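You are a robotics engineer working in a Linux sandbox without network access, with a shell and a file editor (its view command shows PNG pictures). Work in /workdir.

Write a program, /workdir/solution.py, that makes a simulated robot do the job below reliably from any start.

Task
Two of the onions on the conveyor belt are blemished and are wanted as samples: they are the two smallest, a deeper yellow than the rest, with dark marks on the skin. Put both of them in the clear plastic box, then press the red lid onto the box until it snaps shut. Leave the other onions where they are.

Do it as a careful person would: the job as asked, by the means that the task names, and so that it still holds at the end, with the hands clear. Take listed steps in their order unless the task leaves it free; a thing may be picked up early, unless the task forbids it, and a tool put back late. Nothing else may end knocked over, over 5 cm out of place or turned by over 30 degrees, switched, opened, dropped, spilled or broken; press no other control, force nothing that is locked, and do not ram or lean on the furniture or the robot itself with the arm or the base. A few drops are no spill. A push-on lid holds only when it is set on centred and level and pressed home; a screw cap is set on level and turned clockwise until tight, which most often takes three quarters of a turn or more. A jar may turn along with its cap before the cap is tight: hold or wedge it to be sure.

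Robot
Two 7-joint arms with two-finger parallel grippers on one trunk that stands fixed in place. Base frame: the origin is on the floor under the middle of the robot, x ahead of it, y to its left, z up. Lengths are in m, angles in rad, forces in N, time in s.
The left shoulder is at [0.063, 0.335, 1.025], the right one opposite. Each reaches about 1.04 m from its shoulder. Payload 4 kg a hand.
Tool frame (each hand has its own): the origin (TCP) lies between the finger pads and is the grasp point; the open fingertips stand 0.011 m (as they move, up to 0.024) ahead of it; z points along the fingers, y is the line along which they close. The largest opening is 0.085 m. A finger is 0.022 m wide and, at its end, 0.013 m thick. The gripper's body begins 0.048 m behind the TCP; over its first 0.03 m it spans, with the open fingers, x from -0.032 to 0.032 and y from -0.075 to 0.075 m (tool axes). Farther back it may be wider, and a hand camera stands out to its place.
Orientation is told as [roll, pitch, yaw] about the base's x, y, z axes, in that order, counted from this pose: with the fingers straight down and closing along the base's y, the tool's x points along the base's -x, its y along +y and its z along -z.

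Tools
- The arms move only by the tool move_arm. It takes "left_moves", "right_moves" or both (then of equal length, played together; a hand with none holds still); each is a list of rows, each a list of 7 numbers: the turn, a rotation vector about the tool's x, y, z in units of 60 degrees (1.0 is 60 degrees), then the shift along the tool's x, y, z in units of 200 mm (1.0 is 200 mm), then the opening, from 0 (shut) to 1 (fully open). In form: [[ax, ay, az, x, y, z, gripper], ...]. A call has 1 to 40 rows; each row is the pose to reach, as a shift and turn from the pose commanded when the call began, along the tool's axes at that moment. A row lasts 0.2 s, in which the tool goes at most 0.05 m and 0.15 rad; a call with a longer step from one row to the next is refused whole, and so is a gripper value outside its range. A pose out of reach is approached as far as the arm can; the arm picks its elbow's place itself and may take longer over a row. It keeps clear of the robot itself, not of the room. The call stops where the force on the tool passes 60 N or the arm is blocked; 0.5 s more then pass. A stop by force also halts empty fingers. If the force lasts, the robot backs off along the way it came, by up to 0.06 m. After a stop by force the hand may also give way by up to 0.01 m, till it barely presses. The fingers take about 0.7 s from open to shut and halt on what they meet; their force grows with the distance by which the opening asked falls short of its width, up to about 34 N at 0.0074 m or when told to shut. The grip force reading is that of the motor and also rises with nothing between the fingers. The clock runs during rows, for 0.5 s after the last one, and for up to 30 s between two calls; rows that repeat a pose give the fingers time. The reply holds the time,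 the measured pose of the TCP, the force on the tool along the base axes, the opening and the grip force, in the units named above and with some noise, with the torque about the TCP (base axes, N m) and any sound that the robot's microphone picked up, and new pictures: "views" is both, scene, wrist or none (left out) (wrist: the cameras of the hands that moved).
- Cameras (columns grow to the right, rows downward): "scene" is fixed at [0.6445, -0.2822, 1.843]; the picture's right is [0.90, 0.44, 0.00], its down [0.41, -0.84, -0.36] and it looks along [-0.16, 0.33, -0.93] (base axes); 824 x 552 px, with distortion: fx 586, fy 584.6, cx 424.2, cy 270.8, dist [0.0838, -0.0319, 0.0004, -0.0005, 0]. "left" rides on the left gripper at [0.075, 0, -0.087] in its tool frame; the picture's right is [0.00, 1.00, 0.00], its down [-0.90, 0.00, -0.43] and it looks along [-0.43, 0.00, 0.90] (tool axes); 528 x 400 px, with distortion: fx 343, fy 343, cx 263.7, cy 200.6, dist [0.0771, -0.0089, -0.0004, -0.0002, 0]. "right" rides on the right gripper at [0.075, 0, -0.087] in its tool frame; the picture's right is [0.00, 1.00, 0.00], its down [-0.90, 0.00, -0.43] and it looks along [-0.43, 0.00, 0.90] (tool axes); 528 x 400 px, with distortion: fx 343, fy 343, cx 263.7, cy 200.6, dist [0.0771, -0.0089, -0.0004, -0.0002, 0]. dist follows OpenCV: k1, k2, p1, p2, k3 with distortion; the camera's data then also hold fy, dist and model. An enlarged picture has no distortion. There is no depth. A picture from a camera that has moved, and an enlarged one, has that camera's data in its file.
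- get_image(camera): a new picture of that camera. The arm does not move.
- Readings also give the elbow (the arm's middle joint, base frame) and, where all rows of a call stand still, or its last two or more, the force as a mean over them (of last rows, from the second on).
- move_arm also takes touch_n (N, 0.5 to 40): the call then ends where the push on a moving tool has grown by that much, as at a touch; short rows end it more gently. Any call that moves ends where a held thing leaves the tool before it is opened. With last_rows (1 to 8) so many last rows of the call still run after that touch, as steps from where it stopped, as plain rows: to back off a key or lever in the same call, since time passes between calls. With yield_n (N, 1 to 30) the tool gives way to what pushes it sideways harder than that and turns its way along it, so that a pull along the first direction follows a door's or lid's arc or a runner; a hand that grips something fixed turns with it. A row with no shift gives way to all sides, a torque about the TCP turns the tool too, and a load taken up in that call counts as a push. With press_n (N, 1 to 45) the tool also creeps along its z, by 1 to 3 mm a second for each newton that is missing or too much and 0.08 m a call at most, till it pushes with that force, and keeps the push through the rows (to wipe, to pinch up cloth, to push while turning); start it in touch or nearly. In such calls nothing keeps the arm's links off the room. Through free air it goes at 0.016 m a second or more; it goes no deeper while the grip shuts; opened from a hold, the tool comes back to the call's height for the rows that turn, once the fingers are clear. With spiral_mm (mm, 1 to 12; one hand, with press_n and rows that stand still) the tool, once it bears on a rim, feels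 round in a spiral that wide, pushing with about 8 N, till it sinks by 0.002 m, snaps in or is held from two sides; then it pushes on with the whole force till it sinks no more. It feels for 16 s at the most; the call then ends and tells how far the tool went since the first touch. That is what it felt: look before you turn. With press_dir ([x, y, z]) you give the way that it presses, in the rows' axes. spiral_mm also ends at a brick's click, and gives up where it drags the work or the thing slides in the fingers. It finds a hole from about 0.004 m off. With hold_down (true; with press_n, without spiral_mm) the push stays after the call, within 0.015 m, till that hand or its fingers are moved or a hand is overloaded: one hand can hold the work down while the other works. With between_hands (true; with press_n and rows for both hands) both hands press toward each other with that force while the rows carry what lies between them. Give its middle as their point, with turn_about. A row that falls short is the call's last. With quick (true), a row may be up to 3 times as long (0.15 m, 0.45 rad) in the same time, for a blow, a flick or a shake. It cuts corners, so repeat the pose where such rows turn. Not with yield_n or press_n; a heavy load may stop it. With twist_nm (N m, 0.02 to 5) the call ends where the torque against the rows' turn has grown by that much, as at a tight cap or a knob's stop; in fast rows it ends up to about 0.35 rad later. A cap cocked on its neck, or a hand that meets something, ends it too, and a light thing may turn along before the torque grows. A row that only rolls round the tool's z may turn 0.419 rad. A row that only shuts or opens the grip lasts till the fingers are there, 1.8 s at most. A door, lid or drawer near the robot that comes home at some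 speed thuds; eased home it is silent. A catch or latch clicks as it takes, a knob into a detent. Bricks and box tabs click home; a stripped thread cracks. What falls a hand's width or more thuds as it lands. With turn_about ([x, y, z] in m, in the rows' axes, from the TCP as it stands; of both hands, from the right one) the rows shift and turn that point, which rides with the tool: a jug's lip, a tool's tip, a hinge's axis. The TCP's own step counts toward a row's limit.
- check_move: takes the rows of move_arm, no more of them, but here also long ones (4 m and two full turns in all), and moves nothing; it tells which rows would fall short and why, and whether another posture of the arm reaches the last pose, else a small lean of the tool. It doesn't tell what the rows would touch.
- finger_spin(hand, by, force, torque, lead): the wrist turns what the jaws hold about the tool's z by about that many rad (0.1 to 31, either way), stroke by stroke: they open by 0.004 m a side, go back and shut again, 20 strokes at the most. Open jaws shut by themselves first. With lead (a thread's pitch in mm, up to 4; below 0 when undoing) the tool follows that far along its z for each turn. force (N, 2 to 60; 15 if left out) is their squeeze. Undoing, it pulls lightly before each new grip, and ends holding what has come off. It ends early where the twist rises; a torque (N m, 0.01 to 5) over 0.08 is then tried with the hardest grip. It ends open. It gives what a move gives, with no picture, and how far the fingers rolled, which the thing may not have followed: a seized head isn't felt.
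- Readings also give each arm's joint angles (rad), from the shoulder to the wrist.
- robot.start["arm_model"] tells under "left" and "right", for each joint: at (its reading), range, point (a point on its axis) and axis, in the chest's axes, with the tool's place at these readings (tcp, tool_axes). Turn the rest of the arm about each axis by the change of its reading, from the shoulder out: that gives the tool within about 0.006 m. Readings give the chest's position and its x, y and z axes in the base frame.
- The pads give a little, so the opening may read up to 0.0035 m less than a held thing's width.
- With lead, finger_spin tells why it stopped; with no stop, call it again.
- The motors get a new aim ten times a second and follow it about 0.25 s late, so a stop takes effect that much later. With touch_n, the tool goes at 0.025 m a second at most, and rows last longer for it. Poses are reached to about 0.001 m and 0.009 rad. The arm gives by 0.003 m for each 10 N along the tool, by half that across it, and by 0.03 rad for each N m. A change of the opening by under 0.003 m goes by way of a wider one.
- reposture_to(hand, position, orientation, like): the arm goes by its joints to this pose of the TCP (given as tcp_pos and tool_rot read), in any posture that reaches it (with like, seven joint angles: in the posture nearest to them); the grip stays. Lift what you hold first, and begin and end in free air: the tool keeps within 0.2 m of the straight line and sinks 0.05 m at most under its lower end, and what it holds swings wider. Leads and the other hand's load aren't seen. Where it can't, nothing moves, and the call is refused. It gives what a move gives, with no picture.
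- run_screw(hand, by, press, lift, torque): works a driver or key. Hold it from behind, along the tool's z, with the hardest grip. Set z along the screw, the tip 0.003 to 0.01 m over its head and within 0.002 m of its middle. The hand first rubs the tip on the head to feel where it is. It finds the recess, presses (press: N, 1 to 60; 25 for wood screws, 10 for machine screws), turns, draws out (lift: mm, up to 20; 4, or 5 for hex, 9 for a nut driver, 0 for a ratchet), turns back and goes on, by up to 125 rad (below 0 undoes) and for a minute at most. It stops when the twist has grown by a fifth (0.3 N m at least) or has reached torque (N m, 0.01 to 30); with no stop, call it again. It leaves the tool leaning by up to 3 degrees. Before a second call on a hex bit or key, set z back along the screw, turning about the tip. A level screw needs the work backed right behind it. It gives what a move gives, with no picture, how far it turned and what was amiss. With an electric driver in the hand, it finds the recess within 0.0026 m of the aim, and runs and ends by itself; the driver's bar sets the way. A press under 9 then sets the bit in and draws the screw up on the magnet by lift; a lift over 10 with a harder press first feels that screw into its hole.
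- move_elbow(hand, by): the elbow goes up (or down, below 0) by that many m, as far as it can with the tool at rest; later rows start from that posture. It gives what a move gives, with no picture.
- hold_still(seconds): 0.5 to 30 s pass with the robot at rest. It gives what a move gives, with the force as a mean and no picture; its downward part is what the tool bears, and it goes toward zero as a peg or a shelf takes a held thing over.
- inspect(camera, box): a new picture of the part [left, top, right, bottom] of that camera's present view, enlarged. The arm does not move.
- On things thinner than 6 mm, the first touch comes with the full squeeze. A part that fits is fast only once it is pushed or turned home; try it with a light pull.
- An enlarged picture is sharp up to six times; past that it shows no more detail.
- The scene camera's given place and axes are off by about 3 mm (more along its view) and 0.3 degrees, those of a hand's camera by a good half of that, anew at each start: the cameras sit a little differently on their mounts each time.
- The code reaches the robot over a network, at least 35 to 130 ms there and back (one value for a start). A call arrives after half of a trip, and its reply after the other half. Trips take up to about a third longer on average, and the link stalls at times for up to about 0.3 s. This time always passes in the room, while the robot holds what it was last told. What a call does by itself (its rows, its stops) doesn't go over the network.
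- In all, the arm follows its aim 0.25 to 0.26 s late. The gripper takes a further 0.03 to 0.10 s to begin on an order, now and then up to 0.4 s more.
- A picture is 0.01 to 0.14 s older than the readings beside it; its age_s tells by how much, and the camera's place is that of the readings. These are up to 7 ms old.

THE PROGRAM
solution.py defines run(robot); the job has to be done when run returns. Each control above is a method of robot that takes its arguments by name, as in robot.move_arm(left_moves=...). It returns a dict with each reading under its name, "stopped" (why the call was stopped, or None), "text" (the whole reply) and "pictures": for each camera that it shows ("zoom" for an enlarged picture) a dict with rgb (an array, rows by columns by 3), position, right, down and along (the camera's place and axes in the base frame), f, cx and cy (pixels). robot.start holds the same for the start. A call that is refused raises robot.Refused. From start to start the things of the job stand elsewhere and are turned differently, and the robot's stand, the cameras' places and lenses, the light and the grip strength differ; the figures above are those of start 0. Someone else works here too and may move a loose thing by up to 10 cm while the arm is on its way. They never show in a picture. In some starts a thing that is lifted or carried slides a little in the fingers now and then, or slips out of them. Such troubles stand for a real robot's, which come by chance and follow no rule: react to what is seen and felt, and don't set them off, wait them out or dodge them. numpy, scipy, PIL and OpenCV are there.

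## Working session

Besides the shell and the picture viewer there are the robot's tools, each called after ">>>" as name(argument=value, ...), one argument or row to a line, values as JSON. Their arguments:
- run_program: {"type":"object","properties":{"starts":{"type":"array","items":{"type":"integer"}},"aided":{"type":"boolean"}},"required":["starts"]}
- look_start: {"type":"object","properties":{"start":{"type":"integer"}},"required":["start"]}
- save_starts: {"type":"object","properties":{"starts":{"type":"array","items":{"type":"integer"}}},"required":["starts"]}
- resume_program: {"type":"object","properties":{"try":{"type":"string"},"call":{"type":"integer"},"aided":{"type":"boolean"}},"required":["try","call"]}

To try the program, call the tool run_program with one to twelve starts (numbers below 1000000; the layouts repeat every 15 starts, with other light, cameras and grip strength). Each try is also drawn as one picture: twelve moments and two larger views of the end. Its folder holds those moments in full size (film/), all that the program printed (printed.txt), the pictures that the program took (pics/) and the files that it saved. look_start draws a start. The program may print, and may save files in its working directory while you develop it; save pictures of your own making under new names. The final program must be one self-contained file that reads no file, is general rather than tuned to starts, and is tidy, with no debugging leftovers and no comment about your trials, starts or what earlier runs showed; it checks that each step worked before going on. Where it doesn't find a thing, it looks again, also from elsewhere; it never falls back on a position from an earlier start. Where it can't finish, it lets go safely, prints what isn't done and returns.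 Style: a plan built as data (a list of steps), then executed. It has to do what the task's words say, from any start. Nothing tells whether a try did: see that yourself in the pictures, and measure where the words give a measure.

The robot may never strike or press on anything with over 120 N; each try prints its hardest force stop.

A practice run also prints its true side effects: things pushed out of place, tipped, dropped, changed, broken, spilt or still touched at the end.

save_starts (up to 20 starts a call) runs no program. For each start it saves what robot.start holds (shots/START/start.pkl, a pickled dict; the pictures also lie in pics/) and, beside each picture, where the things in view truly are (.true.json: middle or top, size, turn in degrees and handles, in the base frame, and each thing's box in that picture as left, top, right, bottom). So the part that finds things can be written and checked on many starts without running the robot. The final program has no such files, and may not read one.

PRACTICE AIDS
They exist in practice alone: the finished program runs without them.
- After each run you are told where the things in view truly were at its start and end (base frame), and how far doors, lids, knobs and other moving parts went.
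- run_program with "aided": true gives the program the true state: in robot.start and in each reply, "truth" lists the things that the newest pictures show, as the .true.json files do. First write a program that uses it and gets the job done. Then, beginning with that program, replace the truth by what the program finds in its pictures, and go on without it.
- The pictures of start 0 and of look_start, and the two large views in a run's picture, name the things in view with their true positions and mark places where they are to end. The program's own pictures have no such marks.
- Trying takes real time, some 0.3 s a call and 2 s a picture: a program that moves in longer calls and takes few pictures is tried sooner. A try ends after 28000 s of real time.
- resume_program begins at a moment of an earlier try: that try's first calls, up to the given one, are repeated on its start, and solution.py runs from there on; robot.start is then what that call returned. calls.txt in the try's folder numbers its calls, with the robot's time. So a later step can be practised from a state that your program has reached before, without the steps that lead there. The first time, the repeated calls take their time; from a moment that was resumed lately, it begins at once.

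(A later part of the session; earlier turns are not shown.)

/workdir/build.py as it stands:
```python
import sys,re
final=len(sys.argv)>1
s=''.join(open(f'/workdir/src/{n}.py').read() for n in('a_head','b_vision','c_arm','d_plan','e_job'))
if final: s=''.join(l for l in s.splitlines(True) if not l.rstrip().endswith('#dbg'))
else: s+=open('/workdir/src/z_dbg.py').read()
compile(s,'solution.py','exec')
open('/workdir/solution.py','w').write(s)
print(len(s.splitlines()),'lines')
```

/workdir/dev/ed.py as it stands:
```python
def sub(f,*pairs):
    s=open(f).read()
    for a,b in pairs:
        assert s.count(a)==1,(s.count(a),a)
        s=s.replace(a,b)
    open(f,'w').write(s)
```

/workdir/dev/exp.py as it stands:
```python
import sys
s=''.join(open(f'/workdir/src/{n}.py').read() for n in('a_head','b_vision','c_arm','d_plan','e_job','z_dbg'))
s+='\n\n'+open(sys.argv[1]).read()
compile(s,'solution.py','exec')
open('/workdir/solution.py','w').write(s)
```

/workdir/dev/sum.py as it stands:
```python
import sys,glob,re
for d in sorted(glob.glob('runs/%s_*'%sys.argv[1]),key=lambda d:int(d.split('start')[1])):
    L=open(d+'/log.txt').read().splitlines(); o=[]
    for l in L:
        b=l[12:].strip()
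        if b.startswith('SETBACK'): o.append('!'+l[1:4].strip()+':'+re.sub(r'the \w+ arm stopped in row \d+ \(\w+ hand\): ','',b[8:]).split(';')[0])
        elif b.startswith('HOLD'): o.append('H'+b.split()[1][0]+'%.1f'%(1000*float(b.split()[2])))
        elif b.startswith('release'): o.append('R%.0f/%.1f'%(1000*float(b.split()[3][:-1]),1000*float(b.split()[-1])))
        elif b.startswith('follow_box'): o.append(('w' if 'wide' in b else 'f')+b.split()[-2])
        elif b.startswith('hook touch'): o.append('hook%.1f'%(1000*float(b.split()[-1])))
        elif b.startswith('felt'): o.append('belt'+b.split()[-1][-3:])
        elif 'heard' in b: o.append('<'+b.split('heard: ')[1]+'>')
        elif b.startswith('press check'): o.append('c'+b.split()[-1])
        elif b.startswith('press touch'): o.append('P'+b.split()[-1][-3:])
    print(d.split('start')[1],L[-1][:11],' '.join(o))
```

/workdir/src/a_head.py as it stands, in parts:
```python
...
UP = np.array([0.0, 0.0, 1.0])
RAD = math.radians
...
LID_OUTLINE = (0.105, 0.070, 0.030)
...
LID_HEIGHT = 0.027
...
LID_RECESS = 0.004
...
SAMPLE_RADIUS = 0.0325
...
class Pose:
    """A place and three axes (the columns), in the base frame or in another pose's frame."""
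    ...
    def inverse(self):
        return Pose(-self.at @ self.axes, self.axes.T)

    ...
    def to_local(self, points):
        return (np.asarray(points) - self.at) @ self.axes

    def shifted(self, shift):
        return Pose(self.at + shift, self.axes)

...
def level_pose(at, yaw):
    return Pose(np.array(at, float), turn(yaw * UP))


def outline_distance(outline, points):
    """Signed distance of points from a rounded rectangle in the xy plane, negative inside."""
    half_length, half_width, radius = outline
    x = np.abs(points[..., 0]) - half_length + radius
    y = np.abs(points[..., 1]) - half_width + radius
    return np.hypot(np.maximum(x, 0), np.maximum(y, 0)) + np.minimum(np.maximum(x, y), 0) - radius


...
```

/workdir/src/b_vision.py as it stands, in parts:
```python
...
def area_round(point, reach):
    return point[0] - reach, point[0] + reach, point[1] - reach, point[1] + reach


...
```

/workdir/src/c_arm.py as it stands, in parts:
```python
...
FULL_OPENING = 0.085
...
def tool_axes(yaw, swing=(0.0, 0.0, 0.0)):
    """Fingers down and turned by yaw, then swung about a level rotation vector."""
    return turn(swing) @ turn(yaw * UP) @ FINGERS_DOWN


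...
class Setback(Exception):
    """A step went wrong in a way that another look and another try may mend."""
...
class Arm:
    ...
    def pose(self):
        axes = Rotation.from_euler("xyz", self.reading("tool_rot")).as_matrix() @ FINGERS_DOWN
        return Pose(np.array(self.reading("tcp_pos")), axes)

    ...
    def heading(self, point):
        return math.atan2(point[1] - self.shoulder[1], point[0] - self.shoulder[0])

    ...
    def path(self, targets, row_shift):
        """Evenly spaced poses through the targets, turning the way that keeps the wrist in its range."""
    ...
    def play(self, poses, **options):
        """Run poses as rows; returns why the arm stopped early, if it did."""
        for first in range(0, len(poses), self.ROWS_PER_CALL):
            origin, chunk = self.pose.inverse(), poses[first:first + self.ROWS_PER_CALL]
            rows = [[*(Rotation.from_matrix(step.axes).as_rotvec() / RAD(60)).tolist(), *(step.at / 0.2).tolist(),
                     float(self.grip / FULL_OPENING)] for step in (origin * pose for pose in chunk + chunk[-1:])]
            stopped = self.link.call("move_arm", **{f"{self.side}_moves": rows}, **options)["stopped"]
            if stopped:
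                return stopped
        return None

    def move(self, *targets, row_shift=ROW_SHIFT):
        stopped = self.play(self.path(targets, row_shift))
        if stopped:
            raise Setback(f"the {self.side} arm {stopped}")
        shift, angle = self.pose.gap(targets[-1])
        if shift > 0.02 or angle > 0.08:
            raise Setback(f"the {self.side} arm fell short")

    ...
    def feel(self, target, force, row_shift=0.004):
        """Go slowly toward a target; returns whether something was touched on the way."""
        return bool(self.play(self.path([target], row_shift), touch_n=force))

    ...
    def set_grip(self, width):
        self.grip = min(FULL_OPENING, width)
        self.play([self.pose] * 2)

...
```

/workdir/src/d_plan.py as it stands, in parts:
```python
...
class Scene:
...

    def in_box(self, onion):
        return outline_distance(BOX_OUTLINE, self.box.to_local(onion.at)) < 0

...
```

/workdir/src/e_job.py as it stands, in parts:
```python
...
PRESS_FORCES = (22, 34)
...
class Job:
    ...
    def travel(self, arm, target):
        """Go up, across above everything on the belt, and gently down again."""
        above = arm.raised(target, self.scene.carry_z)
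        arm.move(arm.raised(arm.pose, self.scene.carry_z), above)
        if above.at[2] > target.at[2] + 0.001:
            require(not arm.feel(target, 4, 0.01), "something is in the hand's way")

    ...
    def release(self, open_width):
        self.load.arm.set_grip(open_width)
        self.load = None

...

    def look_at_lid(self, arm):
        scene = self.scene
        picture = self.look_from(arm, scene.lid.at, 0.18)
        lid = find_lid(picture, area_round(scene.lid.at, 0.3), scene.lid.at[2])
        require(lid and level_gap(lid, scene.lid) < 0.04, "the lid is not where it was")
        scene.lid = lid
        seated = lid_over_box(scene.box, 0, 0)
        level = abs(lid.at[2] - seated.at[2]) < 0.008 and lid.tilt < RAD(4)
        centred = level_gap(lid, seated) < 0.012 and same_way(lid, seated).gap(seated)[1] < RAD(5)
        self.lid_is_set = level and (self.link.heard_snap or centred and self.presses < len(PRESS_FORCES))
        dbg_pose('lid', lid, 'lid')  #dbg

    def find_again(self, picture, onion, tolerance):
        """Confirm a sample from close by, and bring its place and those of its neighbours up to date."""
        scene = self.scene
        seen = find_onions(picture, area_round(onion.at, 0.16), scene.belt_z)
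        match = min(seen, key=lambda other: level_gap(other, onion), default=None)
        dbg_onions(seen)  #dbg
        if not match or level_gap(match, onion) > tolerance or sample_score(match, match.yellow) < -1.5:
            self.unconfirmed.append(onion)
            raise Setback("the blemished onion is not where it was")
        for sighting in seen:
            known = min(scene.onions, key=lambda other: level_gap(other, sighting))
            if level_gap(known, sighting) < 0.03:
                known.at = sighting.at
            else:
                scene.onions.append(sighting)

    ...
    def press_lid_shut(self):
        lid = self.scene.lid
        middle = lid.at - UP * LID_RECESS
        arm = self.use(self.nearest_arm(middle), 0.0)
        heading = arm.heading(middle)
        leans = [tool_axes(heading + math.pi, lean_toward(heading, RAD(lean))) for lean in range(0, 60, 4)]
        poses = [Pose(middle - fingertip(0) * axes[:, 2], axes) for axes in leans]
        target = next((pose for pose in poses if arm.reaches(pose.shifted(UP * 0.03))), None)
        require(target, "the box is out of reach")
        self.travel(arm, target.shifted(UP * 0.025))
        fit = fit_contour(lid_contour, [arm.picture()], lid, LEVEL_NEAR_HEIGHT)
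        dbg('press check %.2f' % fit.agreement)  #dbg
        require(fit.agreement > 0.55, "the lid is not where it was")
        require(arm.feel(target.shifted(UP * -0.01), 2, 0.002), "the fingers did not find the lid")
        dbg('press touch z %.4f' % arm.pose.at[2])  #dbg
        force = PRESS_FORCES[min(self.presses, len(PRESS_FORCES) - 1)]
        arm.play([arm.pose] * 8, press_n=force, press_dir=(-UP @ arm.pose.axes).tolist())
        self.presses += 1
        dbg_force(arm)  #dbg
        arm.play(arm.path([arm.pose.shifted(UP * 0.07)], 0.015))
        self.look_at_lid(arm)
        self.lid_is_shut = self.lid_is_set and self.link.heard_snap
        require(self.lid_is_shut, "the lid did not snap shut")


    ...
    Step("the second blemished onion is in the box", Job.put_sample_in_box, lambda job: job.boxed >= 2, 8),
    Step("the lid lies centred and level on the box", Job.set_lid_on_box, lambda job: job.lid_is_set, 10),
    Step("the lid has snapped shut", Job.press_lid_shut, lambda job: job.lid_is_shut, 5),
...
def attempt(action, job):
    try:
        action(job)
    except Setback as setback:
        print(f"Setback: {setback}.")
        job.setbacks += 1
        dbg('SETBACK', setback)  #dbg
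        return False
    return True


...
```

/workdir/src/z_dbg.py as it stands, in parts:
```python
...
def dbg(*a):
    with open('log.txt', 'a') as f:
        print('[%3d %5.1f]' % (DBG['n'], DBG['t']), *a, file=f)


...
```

```bash
cd /workdir; python3 - <<'E'
import sys; sys.path.insert(0,'dev')
from ed import sub
sub('src/d_plan.py',('''    def in_box(self, onion):''','''    def ground_under(self, onion):
        on_lid = outline_distance(LID_OUTLINE, self.lid.to_local(onion.at)) < -0.01
        return self.belt_z + on_lid * (LID_HEIGHT - LID_RECESS)

    def in_box(self, onion):'''))
sub('src/e_job.py',('''area_round(onion.at, 0.16), scene.belt_z)''','''area_round(onion.at, 0.16), scene.ground_under(onion))'''),
('''        self.lid_is_set = level and (self.link.heard_snap or centred and self.presses < len(PRESS_FORCES))
''','''        if level and self.lid_is_set:
            scene.box = level_pose((*lid.at[:2], scene.box.at[2]), lid.yaw)
        on_box = level and (centred or self.lid_is_set)
        self.lid_is_set = on_box and (self.link.heard_snap or self.presses < len(PRESS_FORCES))
'''),
('''    def look_at_lid(self, arm):
''','''    def look_at_lid(self, arm):
        """Measure the lid closely and judge how it lies; a lid that has been set on goes where the box goes."""
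'''))
E
cat > dev/x_corner.py <<'E'
_place, _press = Job.place_onion, Job.press_lid_shut
X = {'p': 0, 'l': 0}
def place(self, arm, target):
    X['p'] += 1
    if X['p'] == 1:
        at = self.scene.lid.at + (0.02, 0.01, SAMPLE_RADIUS)
        goal = Pose(at, tool_axes(arm.heading(at) + math.pi))
        self.travel(arm, goal.shifted(UP * 0.03))
        arm.feel(goal.shifted(UP * -0.01), 2)
        self.release(FULL_OPENING)
        arm.move(arm.pose.shifted(UP * 0.08), row_shift=0.015)
        dbg('FAKE on lid')
        raise Setback('test')
    return _place(self, arm, target)
def press(self):
    X['l'] += 1
    if X['l'] == 1:
        d = np.array([0.05, 0.07, 0])
        self.scene.box = self.scene.box.shifted(d); self.scene.lid = self.scene.lid.shifted(d)
        dbg('FAKE moved')
    return _press(self)
Job.place_onion, Job.press_lid_shut = place, press
E
python3 dev/exp.py dev/x_corner.py
```

```text
(no output)
```

>>> run_program(
  starts=[58,59,70,71],
)

```text
start 58: the program ran to its end; ended at 216 s after 90 calls; force stops 0; side effects: none; picture: runs/031_start58/film.png
truly, at the start (base frame, m): blemished onion middle [0.811, 0.122, 0.882], turned 88.0 degrees; sample box middle [0.618, 0.381, 0.899], turned 94.0 degrees; blemished onion middle [0.889, -0.053, 0.882], turned 76.0 degrees; lid middle [0.64, 0.005, 0.868], turned 0.0 degrees; onion middle [0.724, -0.156, 0.883], turned 0.0 degrees
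truly, at the end (base frame, m): sample box middle [0.619, 0.384, 0.899], turned 94.0 degrees; lid middle [0.619, 0.384, 0.946], turned 94.0 degrees
Setback: test.
Both samples are in the box and the lid is shut.

start 59: the program ran to its end; ended at 302 s after 126 calls; force stops 0; side effects: none; picture: runs/031_start59/film.png
truly, at the start (base frame, m): blemished onion middle [0.796, 0.399, 0.882], turned 62.0 degrees; sample box middle [0.576, 0.206, 0.899], turned 101.0 degrees; blemished onion middle [0.924, -0.074, 0.882], turned 97.0 degrees; lid middle [0.64, -0.049, 0.868], turned 0.0 degrees
truly, at the end (base frame, m): sample box middle [0.577, 0.203, 0.899], turned 101.0 degrees
Setback: test.
Setback: the left arm stopped in row 12 (left hand): the held thing left the tool; the commanded pose is now the measured one.
Setback: the jaws shut to 0.000 m instead of 0.012 m.
Both samples are in the box and the lid is shut.

start 70: the program ran to its end; ended at 222 s after 92 calls; force stops 0; side effects: none; picture: runs/031_start70/film.png
truly, at the start (base frame, m): blemished onion middle [0.876, 0.399, 0.882], turned 92.0 degrees; sample box middle [0.594, 0.264, 0.899], turned 127.0 degrees; blemished onion middle [0.808, 0.065, 0.882], turned 32.0 degrees; lid middle [0.64, 0.013, 0.868], turned 0.0 degrees; onion middle [0.724, -0.147, 0.883], turned 0.0 degrees; onion middle [0.778, 0.364, 0.885], turned 0.0 degrees
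truly, at the end (base frame, m): sample box middle [0.592, 0.263, 0.899], turned 125.0 degrees
Setback: test.
Both samples are in the box and the lid is shut.

start 71: the program ran to its end; ended at 234 s after 97 calls; force stops 0; side effects: none; picture: runs/031_start71/film.png
truly, at the start (base frame, m): blemished onion middle [0.823, 0.168, 0.882], turned -88.0 degrees; sample box middle [0.658, 0.283, 0.899], turned 68.0 degrees; blemished onion middle [0.948, 0.019, 0.882], turned 155.0 degrees
truly, at the end (base frame, m): sample box middle [0.659, 0.284, 0.899], turned 68.0 degrees
Setback: move_arm was refused: row 1 steps farther than a row can; nothing moved.
Both samples are in the box and the lid is shut.
```

```bash
cd /workdir; python3 dev/sum.py 031; grep -B6 -A3 "refused" runs/031_start71/log.txt | cut -c1-200; for s in 58 59 70; do grep -v joints runs/031_start$s/log.txt | grep -A14 "FAKE on" | cut -c1-170| grep -E "ranked|onions|HOLD|find_lid"; done; sed -i 's/^Job.place_onion, Job.press_lid_shut = place, press/PLAN[3].action = press/' dev/x_corner.py; python3 dev/exp.py dev/x_corner.py
```

```text
58 [ 90 216.3] Hl65.8 !22:test Hl64.7 f0.91 R1/64.7 Hl66.0 f0.97 R1/66.0 Hl11.8 belt492 f1.00 hook3.7 c1.00 P761 <snap>
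59 [126 302.1] Hr65.6 !24:test Hl66.2 f0.90 w0.91 R1/65.1 Hl63.5 f0.97 R1/63.5 Hl11.8 belt497 !76:the held thing left the tool Hl0.0 !90:the jaws shut to 0.000 m instead of 0.012 m Hl12.1 f1.00 hook-2.0 c1.00 P760 <snap>
70 [ 92 221.5] Hl63.2 !21:test Hl66.8 f0.95 R8/66.8 Hl64.7 f0.97 R4/64.7 Hl12.1 belt498 f0.94 hook-0.9 c1.00 P761 <snap>
71 [ 96 233.5] Hl67.1 !20:move_arm was refused: row 1 steps farther than a row can Hl66.7 f1.00 R2/66.7 Hl64.7 f0.91 R1/64.7 Hl11.7 belt493 f0.97 hook2.6 c1.00 P759 <snap>
[ 10  38.1] grasp left cost 3.47 lean 65
[ 13  45.8] joints left [0.846, 1.237, 0.855, 0.834, 0.229, 0.44, -1.194]
[ 13  45.8]   onions (0.949,0.022) d64.5 y0.32 m0.07 e0.82
[ 17  52.8] HOLD left 0.0671 22.7
[ 19  58.7]   > left hand out of reach, approached as far as the arm can: row 4 (row 4: joint 4 at its end (1 is at the shoulder); short by 0.009 m and 0.0 rad)
[ 20  62.8]   > left hand out of reach, approached as far as the arm can: row 5 (row 5: joint 4 at its end (1 is at the shoulder); short by 0.005 m and 0.0 rad)
[ 20  62.8] SETBACK move_arm was refused: row 1 steps farther than a row can; nothing moved
[ 26  82.8] joints left [0.148, 0.141, 1.164, 1.283, -0.131, 1.801, 0.187]
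[ 27  86.3] untwisted left [-0.679, 0.096, 0.147, 1.258, -0.007, 1.792, 0.024]
[ 28  86.3]   find_lid 1.00 1.00
[ 24  73.6]   find_lid 1.00 1.00
[ 24  73.6] ranked 4.0(0.69,0.01) -2.0(0.78,0.36) 4.3(0.81,0.12) of 8
[ 26  80.7]   onions 
[ 28  89.9]   onions (0.811,0.122) d64.2 y0.17 m0.01 e0.93 ; (0.864,0.205) d72.2 y0.16 m0.00 e0.87
[ 31  96.8]   onions (0.811,0.121) d64.5 y0.25 m0.01 e0.92 ; (0.864,0.204) d71.9 y0.17 m0.00 e0.68
[ 34 102.5] HOLD left 0.0647 22.6
[ 26  80.8]   find_lid 1.00 1.00
[ 26  80.8] ranked 4.6(0.80,0.39) 5.2(0.66,-0.05) of 8
[ 28  88.7]   onions 
[ 30 100.4]   onions (0.670,-0.038) d65.1 y0.27 m0.01 e0.88
[ 33 105.6]   onions (0.669,-0.038) d65.5 y0.30 m0.01 e0.83
[ 36 111.6] HOLD left 0.0662 30.8
[ 23  64.8]   find_lid 1.00 1.00
[ 23  64.8] ranked 4.3(0.67,0.15) 4.2(0.88,0.39) of 8
[ 25  72.1]   onions 
[ 27  82.9]   onions (0.661,0.152) d65.8 y0.24 m0.01 e1.00
[ 30  90.1]   onions (0.662,0.152) d66.8 y0.32 m0.01 e1.00
[ 34  96.7] HOLD left 0.0668 39.2
```

>>> run_program(
  starts=[72,73,74],
)

```text
start 72: the program ran to its end; ended at 213 s after 87 calls; force stops 0; side effects: none; picture: runs/032_start72/film.png
truly, at the start (base frame, m): blemished onion middle [0.848, 0.28, 0.882], turned 66.0 degrees; sample box middle [0.54, 0.038, 0.899], turned 77.0 degrees; blemished onion middle [0.755, -0.13, 0.882], turned 162.0 degrees; lid middle [0.59, -0.199, 0.868], turned 0.0 degrees
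truly, at the end (base frame, m): 
Setback: the lid is not where it was.
Both samples are in the box and the lid is shut.

start 73: the program ran to its end; ended at 201 s after 85 calls; force stops 0; side effects: none; picture: runs/032_start73/film.png
truly, at the start (base frame, m): blemished onion middle [0.811, 0.122, 0.882], turned 88.0 degrees; sample box middle [0.618, 0.381, 0.899], turned 94.0 degrees; blemished onion middle [0.889, -0.053, 0.882], turned 76.0 degrees; onion middle [0.778, 0.355, 0.885], turned 0.0 degrees
truly, at the end (base frame, m): sample box middle [0.619, 0.384, 0.899], turned 94.0 degrees; lid middle [0.619, 0.384, 0.946], turned 94.0 degrees
Setback: the lid is not where it was.
Both samples are in the box and the lid is shut.

start 74: the program ran to its end; ended at 237 s after 109 calls; force stops 0; side effects: none; picture: runs/032_start74/film.png
truly, at the start (base frame, m): blemished onion middle [0.796, 0.399, 0.882], turned 62.0 degrees; sample box middle [0.576, 0.206, 0.899], turned 101.0 degrees; blemished onion middle [0.924, -0.074, 0.882], turned 97.0 degrees; lid middle [0.64, -0.049, 0.868], turned 0.0 degrees
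truly, at the end (base frame, m): 
Setback: the lid has slipped in the fingers.
Setback: the left arm stopped in row 1 (left hand): the held thing left the tool; the commanded pose is now the measured one.
Setback: the jaws shut to 0.000 m instead of 0.012 m.
Setback: the left arm stopped in row 4 (left hand): the held thing left the tool; the commanded pose is now the measured one.
Setback: the lid is not where it was.
Both samples are in the box and the lid is shut.
```

```bash
cd /workdir; grep -v joints runs/032_start74/log.txt | sed -n '/STEP the lid lies/,$p' | grep -vE "find_lid|pinch left|pinch right|STEP" | cut -c1-140 | head -40; ls runs/032_start74/*.pkl | xargs -n1 basename | tr '\n' ' '
```

```text
[ 46 120.7] lid at [ 0.6377 -0.0509  0.8776] yaw 180.0 tilt 0.7
[ 49 129.6] lid close 1.00 0.36 at [ 0.6379 -0.0481  0.876 ] yaw 0.0 tilt 0.7
[ 53 136.0] pinch touch True dz -0.0017
[ 54 137.6] HOLD left 0.0119 39.2
[ 54 137.6] felt belt 0.8494
[ 58 144.4] lid held 0.34 0.21 at [0.5677 0.2437 1.0111] yaw 100.1 tilt 12.4
[ 58 144.4]   in jaws [-0.  -1.8 -0. ] [-0.   0.  -1.1]
[ 58 144.4] SETBACK the lid has slipped in the fingers
[ 59 145.4]   > stopped in row 1 (left hand): the held thing left the tool; the commanded pose is now the measured one
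[ 59 145.4] SETBACK the left arm stopped in row 1 (left hand): the held thing left the tool; the commanded pose is now the measured one
[ 63 153.6] lid at [0.5587 0.2812 0.9575] yaw 101.7 tilt 6.3
[ 65 156.4] lid at [0.5586 0.2812 0.9573] yaw 101.6 tilt 6.2
[ 68 161.4] lid close 1.00 0.37 at [0.5599 0.2807 0.9566] yaw -78.4 tilt 6.2
[ 70 166.7] pinch touch False dz -0.0089
[ 71 168.3] HOLD left 0.0 31.5
[ 71 168.3] SETBACK the jaws shut to 0.000 m instead of 0.012 m
[ 75 176.1] lid at [0.5557 0.293  0.9565] yaw 101.6 tilt 7.3
[ 77 178.9] lid at [0.5561 0.293  0.9563] yaw 101.7 tilt 7.3
[ 79 182.9] lid close 1.00 0.35 at [0.557  0.2923 0.9555] yaw 101.6 tilt 7.3
[ 83 189.5] pinch touch True dz -0.0021
[ 84 191.1] HOLD left 0.012 38.9
[ 88 194.8] lid held 1.00 0.21 at [0.5668 0.2412 1.0077] yaw 100.8 tilt 11.9
[ 88 194.8]   in jaws [-1.7 -0.1 -0. ] [ 0.1  0.1 -0.2]
[ 88 194.8]   follow_box 0.94 0.24
[ 88 194.8] box beside load at [0.5747 0.2029 0.9474] yaw 101.5 tilt 0.0
[ 89 197.0]   > stopped in row 4 (left hand): the held thing left the tool; the commanded pose is now the measured one
[ 89 197.0] SETBACK the left arm stopped in row 4 (left hand): the held thing left the tool; the commanded pose is now the measured one
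[ 93 205.9] lid at [0.5733 0.2039 0.9568] yaw 101.6 tilt 0.7
[ 93 205.9] FAKE moved
[ 96 210.4] press check 0.00
[ 96 210.4] SETBACK the lid is not where it was
[100 219.2] lid at [0.5734 0.2038 0.9569] yaw 101.6 tilt 0.5
[103 223.1] press check 1.00
[104 227.1] press touch z 0.9758
[105 229.4]   > heard: snap
[105 229.4]   at [0.5742, 0.2041, 0.9745] F [-4.6, 0.7, 21.5] T [0.04, 0.17, -0.03] w 0.0
[108 233.6] lid at [0.5736 0.2036 0.9554] yaw 101.6 tilt 0.3
p006.pkl p008.pkl p010.pkl p013.pkl p019.pkl p026.pkl p028.pkl p031.pkl p037.pkl p044.pkl p046.pkl p049.pkl p058.pkl p061.pkl p063.pkl p065.pkl p068.pkl p073.pkl p075.pkl p077.pkl p079.pkl p088.pkl p091.pkl p093.pkl p096.pkl p098.pkl p100.pkl p103.pkl p108.pkl 
```

```bash
cd /workdir; python3 - <<'E'
import sys; sys.path.insert(0,'dev')
from ed import sub
sub('src/c_arm.py',('''        """Run poses as rows; returns why the arm stopped early, if it did."""
        for first in range(0, len(poses), self.ROWS_PER_CALL):
            origin, chunk = self.pose.inverse(), poses[first:first + self.ROWS_PER_CALL]
            rows = [[*(Rotation.from_matrix(step.axes).as_rotvec() / RAD(60)).tolist(), *(step.at / 0.2).tolist(),
                     float(self.grip / FULL_OPENING)] for step in (origin * pose for pose in chunk + chunk[-1:])]
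''','''        """Run poses as rows, setting off with half a step; returns why the arm stopped early, if it did."""
        for first in range(0, len(poses), self.ROWS_PER_CALL):
            changes = [self.pose.inverse() * pose for pose in poses[first:first + self.ROWS_PER_CALL]]
            steps = [np.append(Rotation.from_matrix(change.axes).as_rotvec() / RAD(60), change.at / 0.2)
                     for change in changes]
            rows = [[*step.tolist(), float(self.grip / FULL_OPENING)] for step in (steps[0] / 2, *steps, steps[-1])]
'''),('self.play([self.pose] * 2)','self.play([self.pose])'))
sub('src/e_job.py',('job.lid_is_set, 10)','job.lid_is_set, 14)'),
('''    except Setback as setback:
        print''','''    except (Setback, ValueError) as setback:
        print'''),('arm.play([arm.pose] * 8, press_n','arm.play([arm.pose] * 7, press_n'))
E
python3 build.py
```

```text
1385 lines
```

>>> run_program(
  starts=[75,76,77,78,79,80,81,82,83,84,85,86],
)

```text
start 75: the program ran to its end; ended at 261 s after 94 calls; force stops 0; side effects: none; picture: runs/033_start75/film.png
truly, at the start (base frame, m): blemished onion middle [0.728, 0.219, 0.882], turned 29.0 degrees; sample box middle [0.547, 0.072, 0.899], turned -144.0 degrees; blemished onion middle [0.757, -0.181, 0.882], turned -65.0 degrees; lid middle [0.59, -0.228, 0.868], turned 0.0 degrees; onion middle [0.728, 0.123, 0.885], turned 0.0 degrees
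truly, at the end (base frame, m): 
Setback: the right arm stopped in row 5 (right hand): the held thing left the tool; the commanded pose is now the measured one.
Both samples are in the box and the lid is shut.

start 76: the program ran to its end; ended at 316 s after 130 calls; force stops 0; side effects: none; picture: runs/033_start76/film.png
truly, at the start (base frame, m): blemished onion middle [0.778, 0.262, 0.882], turned 86.0 degrees; sample box middle [0.61, 0.39, 0.899], turned -162.0 degrees; blemished onion middle [0.9, 0.072, 0.882], turned 100.0 degrees; lid middle [0.64, 0.015, 0.868], turned 0.0 degrees
truly, at the end (base frame, m): sample box middle [0.611, 0.391, 0.899], turned -162.0 degrees; lid middle [0.612, 0.391, 0.948], turned -162.0 degrees
Setback: the left arm stopped in row 6 (left hand): the held thing left the tool; the commanded pose is now the measured one.
Setback: the left arm stopped in row 1 (left hand): the held thing left the tool; the commanded pose is now the measured one.
Setback: the lid's end did not go over the rim.
Both samples are in the box and the lid is shut.

start 77: the program ran to its end; ended at 177 s after 75 calls; force stops 0; side effects: none; picture: runs/033_start77/film.png
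truly, at the start (base frame, m): blemished onion middle [0.77, 0.13, 0.882], turned -67.0 degrees; sample box middle [0.622, 0.308, 0.899], turned -68.0 degrees; blemished onion middle [0.878, -0.027, 0.882], turned 46.0 degrees; lid middle [0.64, -0.038, 0.868], turned 0.0 degrees; onion middle [0.724, -0.198, 0.883], turned 0.0 degrees; onion middle [0.866, -0.212, 0.886], turned 0.0 degrees
truly, at the end (base frame, m): sample box middle [0.621, 0.31, 0.899], turned -68.0 degrees
Both samples are in the box and the lid is shut.

start 78: the program ran to its end; ended at 206 s after 79 calls; force stops 0; side effects: none; picture: runs/033_start78/film.png
truly, at the start (base frame, m): blemished onion middle [0.879, -0.028, 0.882], turned -75.0 degrees; sample box middle [0.6, 0.09, 0.899], turned 143.0 degrees; blemished onion middle [0.917, -0.137, 0.882], turned 98.0 degrees; lid middle [0.64, -0.114, 0.868], turned 0.0 degrees
truly, at the end (base frame, m): 
Both samples are in the box and the lid is shut.

start 79: the program ran to its end; ended at 196 s after 77 calls; force stops 0; side effects: none; picture: runs/033_start79/film.png
truly, at the start (base frame, m): blemished onion middle [0.78, 0.367, 0.882], turned -95.0 degrees; sample box middle [0.689, 0.029, 0.899], turned -172.0 degrees; blemished onion middle [0.818, -0.212, 0.882], turned -153.0 degrees; lid middle [0.64, -0.169, 0.868], turned 0.0 degrees; onion middle [0.724, -0.329, 0.883], turned 0.0 degrees
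truly, at the end (base frame, m): 
Both samples are in the box and the lid is shut.

start 80: the program ran to its end; ended at 259 s after 98 calls; force stops 0; side effects: none; picture: runs/033_start80/film.png
truly, at the start (base frame, m): blemished onion middle [0.862, 0.292, 0.882], turned -77.0 degrees; sample box middle [0.615, 0.128, 0.899], turned 92.0 degrees; blemished onion middle [0.887, -0.142, 0.882], turned 163.0 degrees; lid middle [0.64, -0.221, 0.868], turned 0.0 degrees
truly, at the end (base frame, m): 
Setback: the box is not where it was.
Both samples are in the box and the lid is shut.

start 81: the program ran to its end; ended at 507 s after 175 calls; force stops 0; side effects: none; picture: runs/033_start81/film.png
truly, at the start (base frame, m): blemished onion middle [0.606, 0.127, 0.882], turned 89.0 degrees; sample box middle [0.596, -0.096, 0.899], turned 166.0 degrees; blemished onion middle [0.776, -0.33, 0.882], turned -28.0 degrees; onion middle [0.728, 0.072, 0.885], turned 0.0 degrees; lid middle [0.59, -0.279, 0.868], turned 0.0 degrees
truly, at the end (base frame, m): blemished onion middle [0.563, -0.097, 0.887], turned 91.0 degrees; sample box middle [0.598, -0.096, 0.899], turned 166.0 degrees
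Setback: the right arm fell short.
Setback: the right arm fell short.
Setback: the right arm fell short.
Setback: the right arm fell short.
Setback: the right arm fell short.
Both samples are in the box and the lid is shut.

start 82: the program ran to its end; ended at 288 s after 109 calls; force stops 0; side effects: none; picture: runs/033_start82/film.png
truly, at the start (base frame, m): blemished onion middle [0.681, 0.31, 0.882], turned 138.0 degrees; sample box middle [0.549, 0.131, 0.899], turned -117.0 degrees; blemished onion middle [0.817, -0.041, 0.882], turned -168.0 degrees; lid middle [0.59, -0.138, 0.868], turned 0.0 degrees; onion middle [0.674, -0.298, 0.883], turned 0.0 degrees
truly, at the end (base frame, m): 
Setback: the left arm stopped in row 11 (left hand): the held thing left the tool; the commanded pose is now the measured one.
Setback: the right arm stopped in row 1 (right hand): the held thing left the tool; the commanded pose is now the measured one.
Both samples are in the box and the lid is shut.

start 83: the program ran to its end; ended at 205 s after 77 calls; force stops 0; side effects: none; picture: runs/033_start83/film.png
truly, at the start (base frame, m): blemished onion middle [0.8, 0.225, 0.882], turned 32.0 degrees; sample box middle [0.598, 0.063, 0.899], turned 95.0 degrees; blemished onion middle [0.858, -0.277, 0.882], turned -180.0 degrees; lid middle [0.64, -0.307, 0.868], turned 0.0 degrees
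truly, at the end (base frame, m): sample box middle [0.598, 0.063, 0.899], turned 95.0 degrees
Both samples are in the box and the lid is shut.

start 84: the program ran to its end; ended at 330 s after 134 calls; force stops 0; side effects: none; picture: runs/033_start84/film.png
truly, at the start (base frame, m): blemished onion middle [0.928, 0.24, 0.882], turned 56.0 degrees; sample box middle [0.574, 0.209, 0.899], turned -84.0 degrees; blemished onion middle [0.818, -0.204, 0.882], turned -7.0 degrees; lid middle [0.64, -0.171, 0.868], turned 0.0 degrees; onion middle [0.724, -0.331, 0.883], turned 0.0 degrees
truly, at the end (base frame, m): sample box middle [0.574, 0.209, 0.899], turned -85.0 degrees
Setback: the left arm stopped in row 1 (left hand): the held thing left the tool; the commanded pose is now the measured one.
Setback: the left arm stopped in row 1 (left hand): the held thing left the tool; the commanded pose is now the measured one.
Setback: the left arm stopped in row 1 (left hand): the held thing left the tool; the commanded pose is now the measured one.
Setback: the jaws shut to 0.000 m instead of 0.012 m.
Setback: the jaws shut to 0.000 m instead of 0.012 m.
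Both samples are in the box and the lid is shut.

start 85: the program ran to its end; ended at 178 s after 76 calls; force stops 0; side effects: none; picture: runs/033_start85/film.png
truly, at the start (base frame, m): blemished onion middle [0.876, 0.399, 0.882], turned 92.0 degrees; sample box middle [0.594, 0.264, 0.899], turned 127.0 degrees; blemished onion middle [0.808, 0.065, 0.882], turned 32.0 degrees; lid middle [0.64, 0.013, 0.868], turned 0.0 degrees; onion middle [0.724, -0.147, 0.883], turned 0.0 degrees
truly, at the end (base frame, m): sample box middle [0.595, 0.264, 0.899], turned 127.0 degrees
Both samples are in the box and the lid is shut.

start 86: the program ran to its end; ended at 177 s after 77 calls; force stops 0; side effects: none; picture: runs/033_start86/film.png
truly, at the start (base frame, m): blemished onion middle [0.823, 0.168, 0.882], turned -88.0 degrees; sample box middle [0.658, 0.283, 0.899], turned 68.0 degrees; blemished onion middle [0.948, 0.019, 0.882], turned 155.0 degrees; lid middle [0.69, -0.063, 0.868], turned 0.0 degrees
truly, at the end (base frame, m): sample box middle [0.659, 0.285, 0.899], turned 68.0 degrees
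Both samples are in the box and the lid is shut.
```

```bash
cd /workdir; python3 dev/sum.py 033; grep -v joints runs/033_start76/log.txt | tail -32 | cut -c1-150; echo; grep -B7 "fell short" runs/033_start81/log.txt | cut -c1-210 | head -40; echo; grep -B7 "SETBACK" runs/033_start80/log.txt | cut -c1-150
```

```text
75 [ 94 260.6] Hr66.8 f0.68 w0.68 R1/66.8 Hl64.1 f0.72 w0.72 R2/63.0 Hr12.0 belt495 !58:the held thing left the tool Hr11.9 belt500 f0.89 w0.89 hook-2.0 c0.87 P761 <snap>
76 [130 316.2] Hl68.3 f0.93 R5/67.5 Hl65.4 f0.80 w0.80 R0/65.4 Hl11.5 belt498 !57:the held thing left the tool Hl11.8 belt493 !75:the held thing left the tool Hl12.1 belt499 f0.92 hook5.0 !97:the lid's end did not go over the rim Hl12.1 f0.85 w0.85 hook-1.0 <snap> c1.00 P760
77 [ 75 176.5] Hl65.1 f1.00 R4/65.1 Hl65.0 f1.00 R1/65.0 Hl12.1 belt501 f1.00 hook-1.5 <snap> c1.00 P760
78 [ 79 206.2] Hr64.7 f0.73 w0.91 R1/64.7 Hl64.7 f0.72 w0.72 R1/64.7 Hl12.0 belt499 f0.92 hook-2.0 c1.00 P761 <snap>
79 [ 77 195.9] Hr64.2 f0.75 w0.75 R2/64.2 Hl64.4 f1.00 R0/64.4 Hr12.1 belt499 f1.00 hook3.1 c0.97 P773 <snap>
80 [ 98 258.8] Hr66.2 f0.81 w0.81 R1/66.2 Hl65.7 f0.59 w0.59 !39:the box is not where it was Hl65.1 f1.00 R2/65.1 Hr12.1 belt498 f1.00 hook3.1 c1.00 P761 <snap>
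81 [175 507.4] Hr66.0 f0.96 R3/65.6 Hr62.9 !36:the right arm fell short Hr64.3 !56:the right arm fell short Hr63.7 !76:the right arm fell short Hr65.1 !95:the right arm fell short Hr62.9 !115:the right arm fell short Hr62.2 f0.70 w0.70 R1/61.5 Hr12.0 belt493 f0.97 hook-1.3 c1.00 P761 <snap>
82 [109 287.7] Hr68.3 f0.96 R1/68.3 Hl62.6 f0.93 R1/62.6 Hl12.0 belt499 !56:the held thing left the tool Hr12.2 !73:the held thing left the tool Hr11.7 f1.00 hook0.2 c1.00 P759 <snap>
83 [ 77 204.6] Hr64.3 f0.97 R2/62.5 Hl61.5 f0.92 R1/61.5 Hr12.1 belt503 f0.95 hook-1.4 c1.00 P760 <snap>
84 [134 330.0] Hr65.9 f0.86 w0.86 R1/64.4 Hl65.3 f0.68 w0.68 R1/65.3 Hl12.0 belt499 !58:the held thing left the tool Hl12.1 belt498 !76:the held thing left the tool Hl12.2 belt514 f0.94 !96:the held thing left the tool Hl0.1 !109:the jaws shut to 0.000 m instead of 0.012 m Hl0.0 !121:the jaws shut to 0.000 m instead of 0.012 m c1.00 P759 <snap>
85 [ 76 178.4] Hl64.6 f0.89 w0.89 R1/64.6 Hl65.1 f0.98 R1/65.1 Hl11.8 belt493 f0.94 hook-2.2 c1.00 P760 <snap>
86 [ 77 176.6] Hl66.6 f0.96 R4/66.6 Hl65.0 f0.87 w0.87 R1/65.0 Hl12.1 belt494 f0.94 hook-1.4 c1.00 P760 <snap>
[ 93 236.7]   follow_box 0.92 0.24
[ 93 236.7] box beside load at [0.6079 0.3885 0.948 ] yaw 18.6 tilt 0.0
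[ 97 242.9]   > stopped in row 8 (left hand): the held thing left the tool; the commanded pose is now the measured one
[ 97 242.9] hook touch True lift 0.0050
[ 97 242.9] SETBACK the lid's end did not go over the rim
[ 99 247.7]   find_lid 0.99 1.00
[101 252.2]   find_lid 1.00 1.00
[101 252.2] lid at [0.6004 0.3857 0.9691] yaw -161.5 tilt 6.1
[101 252.2] STEP the lid lies centred and level on the box
[101 252.2] pinch left cost 2.46 lean 0
[103 255.4]   find_lid 1.00 1.00
[103 255.4] lid at [0.6007 0.3856 0.9694] yaw -161.5 tilt 6.0
[103 255.4] pinch left cost 2.46 lean 0
[105 262.1] lid close 1.00 0.41 at [0.6004 0.3885 0.9682] yaw -161.4 tilt 6.0
[107 267.8] pinch touch True dz -0.0064
[108 269.4] HOLD left 0.0121 21.8
[113 279.6] lid held 1.00 0.20 at [0.6455 0.4    1.0078] yaw 18.2 tilt 12.0
[113 279.6]   in jaws [-0.4  1.1 -0. ] [ 0.   0.1 -0.2]
[113 279.6]   follow_box 0.85 0.22
[113 279.6]   follow_box wide 0.85 0.22
[113 279.6] box beside load at [0.6078 0.3891 0.948 ] yaw 18.7 tilt 0.0
[117 287.6] hook touch True lift -0.0010
[118 291.4]   at [0.5187, 0.3581, 0.9767] F [-3.0, -1.3, 1.1] T [-0.01, 0.02, -0.12] w 0.0121
[119 293.4]   > heard: snap
[122 298.7]   find_lid 1.00 1.00
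[122 298.7] lid at [0.6123 0.3903 0.9618] yaw -161.7 tilt 0.2
[122 298.7] STEP the lid has snapped shut
[124 301.8] press check 1.00
[125 306.2] press touch z 0.9760
[126 308.6]   at [0.6131, 0.3905, 0.9756] F [-6.2, 0.0, 21.8] T [0.0, 0.15, 0.02] w 0.0
[129 312.9]   find_lid 1.00 1.00
[129 312.9] lid at [0.6121 0.3901 0.9618] yaw -161.7 tilt 0.2

[ 28  87.6] joints right [0.562, 0.73, -0.323, 0.915, 0.25, 1.225, -0.117]
[ 28  87.6]   onions (0.728,0.070) d69.9 y0.12 m0.01 e1.00 ; (0.607,0.125) d64.3 y0.15 m0.01 e0.93
[ 28  87.6] grasp right cost 0.03 lean 5
[ 31  94.6] joints right [0.634, 1.068, -0.279, 0.456, 0.248, 1.543, -0.059]
[ 31  94.6]   onions (0.607,0.125) d65.0 y0.20 m0.02 e0.93
[ 35 101.9] HOLD right 0.0629 44.0
[ 36 105.3]   > right hand out of reach, approached as far as the arm can: row 11 (row 11: joint 6 at its end (1 is at the shoulder); short by 0.021 m and 0.052 rad)
[ 36 105.3] SETBACK the right arm fell short
--
[ 48 148.2] joints right [0.499, 0.757, -0.457, 0.904, 0.358, 1.237, -0.155]
[ 48 148.2]   onions (0.728,0.070) d69.9 y0.12 m0.00 e1.00 ; (0.608,0.126) d64.4 y0.15 m0.01 e0.93
[ 48 148.2] grasp right cost 0.12 lean 10
[ 51 155.2] joints right [0.656, 0.974, -0.281, 0.672, 0.339, 1.379, -0.665]
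[ 51 155.2]   onions (0.607,0.126) d65.1 y0.20 m0.03 e0.95
[ 55 162.4] HOLD right 0.0643 43.3
[ 56 166.3]   > right hand out of reach, approached as far as the arm can: row 13 (row 13: joint 6 at its end (1 is at the shoulder); short by 0.024 m and 0.105 rad)
[ 56 166.3] SETBACK the right arm fell short
--
[ 68 213.6] joints right [0.604, 0.836, -0.445, 0.668, 0.365, 1.388, -0.124]
[ 68 213.6]   onions (0.608,0.127) d64.2 y0.16 m0.00 e0.92 ; (0.727,0.070) d69.7 y0.12 m0.01 e0.83
[ 68 213.6] grasp right cost 0.12 lean 10
[ 71 221.2] joints right [0.517, 1.023, -0.517, 0.618, 0.365, 1.41, 0.428]
[ 71 221.2]   onions (0.608,0.127) d64.3 y0.21 m0.00 e0.95 ; (0.728,0.069) d69.6 y0.22 m0.00 e0.47
[ 75 228.4] HOLD right 0.0637 43.6
[ 76 232.4]   > right hand out of reach, approached as far as the arm can: row 11 (row 11: joint 6 at its end (1 is at the shoulder); short by 0.028 m and 0.087 rad)
[ 76 232.4] SETBACK the right arm fell short
--
[ 87 275.3] joints right [0.578, 0.654, -0.161, 0.967, 0.11, 1.23, -0.052]
[ 87 275.3]   onions (0.611,0.126) d64.2 y0.17 m0.01 e0.93 ; (0.728,0.070) d68.2 y0.11 m0.00 e0.85
[ 87 275.3] grasp right cost 0.31 lean 15
[ 90 283.4] joints right [0.843, 1.025, 0.141, 0.552, 0.12, 1.459, -1.126]
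[ 90 283.4]   onions (0.610,0.128) d64.9 y0.21 m0.03 e0.92
[ 94 290.5] HOLD right 0.0651 43.5
[ 95 294.5]   > right hand out of reach, approached as far as the arm can: row 17 (row 17: joint 6 at its end (1 is at the shoulder); short by 0.013 m and 0.087 rad)
[ 95 294.5] SETBACK the right arm fell short
--
[107 343.1] joints right [0.522, 0.705, -0.49, 0.913, 0.358, 1.292, -0.176]
[107 343.1]   onions (0.728,0.070) d69.7 y0.13 m0.01 e1.00 ; (0.610,0.127) d64.0 y0.17 m0.00 e0.92
[107 343.1] grasp right cost 0.31 lean 15
[110 351.9] joints right [0.419, 1.1, -0.737, 0.524, 0.422, 1.491, 0.986]

[ 30  95.0] grasp left cost 0.32 lean 25
[ 33 101.4] joints left [0.141, 0.941, 0.283, 0.789, -0.283, 1.002, 0.131]
[ 33 101.4]   onions (0.862,0.293) d63.7 y0.24 m0.00 e0.95
[ 37 108.2] HOLD left 0.0657 26.3
[ 39 111.5] joints left [0.3, 0.757, 0.267, 0.892, -0.414, 1.587, -0.475]
[ 39 111.5]   follow_box 0.59 0.55
[ 39 111.5]   follow_box wide 0.59 0.55
[ 39 111.5] SETBACK the box is not where it was
```

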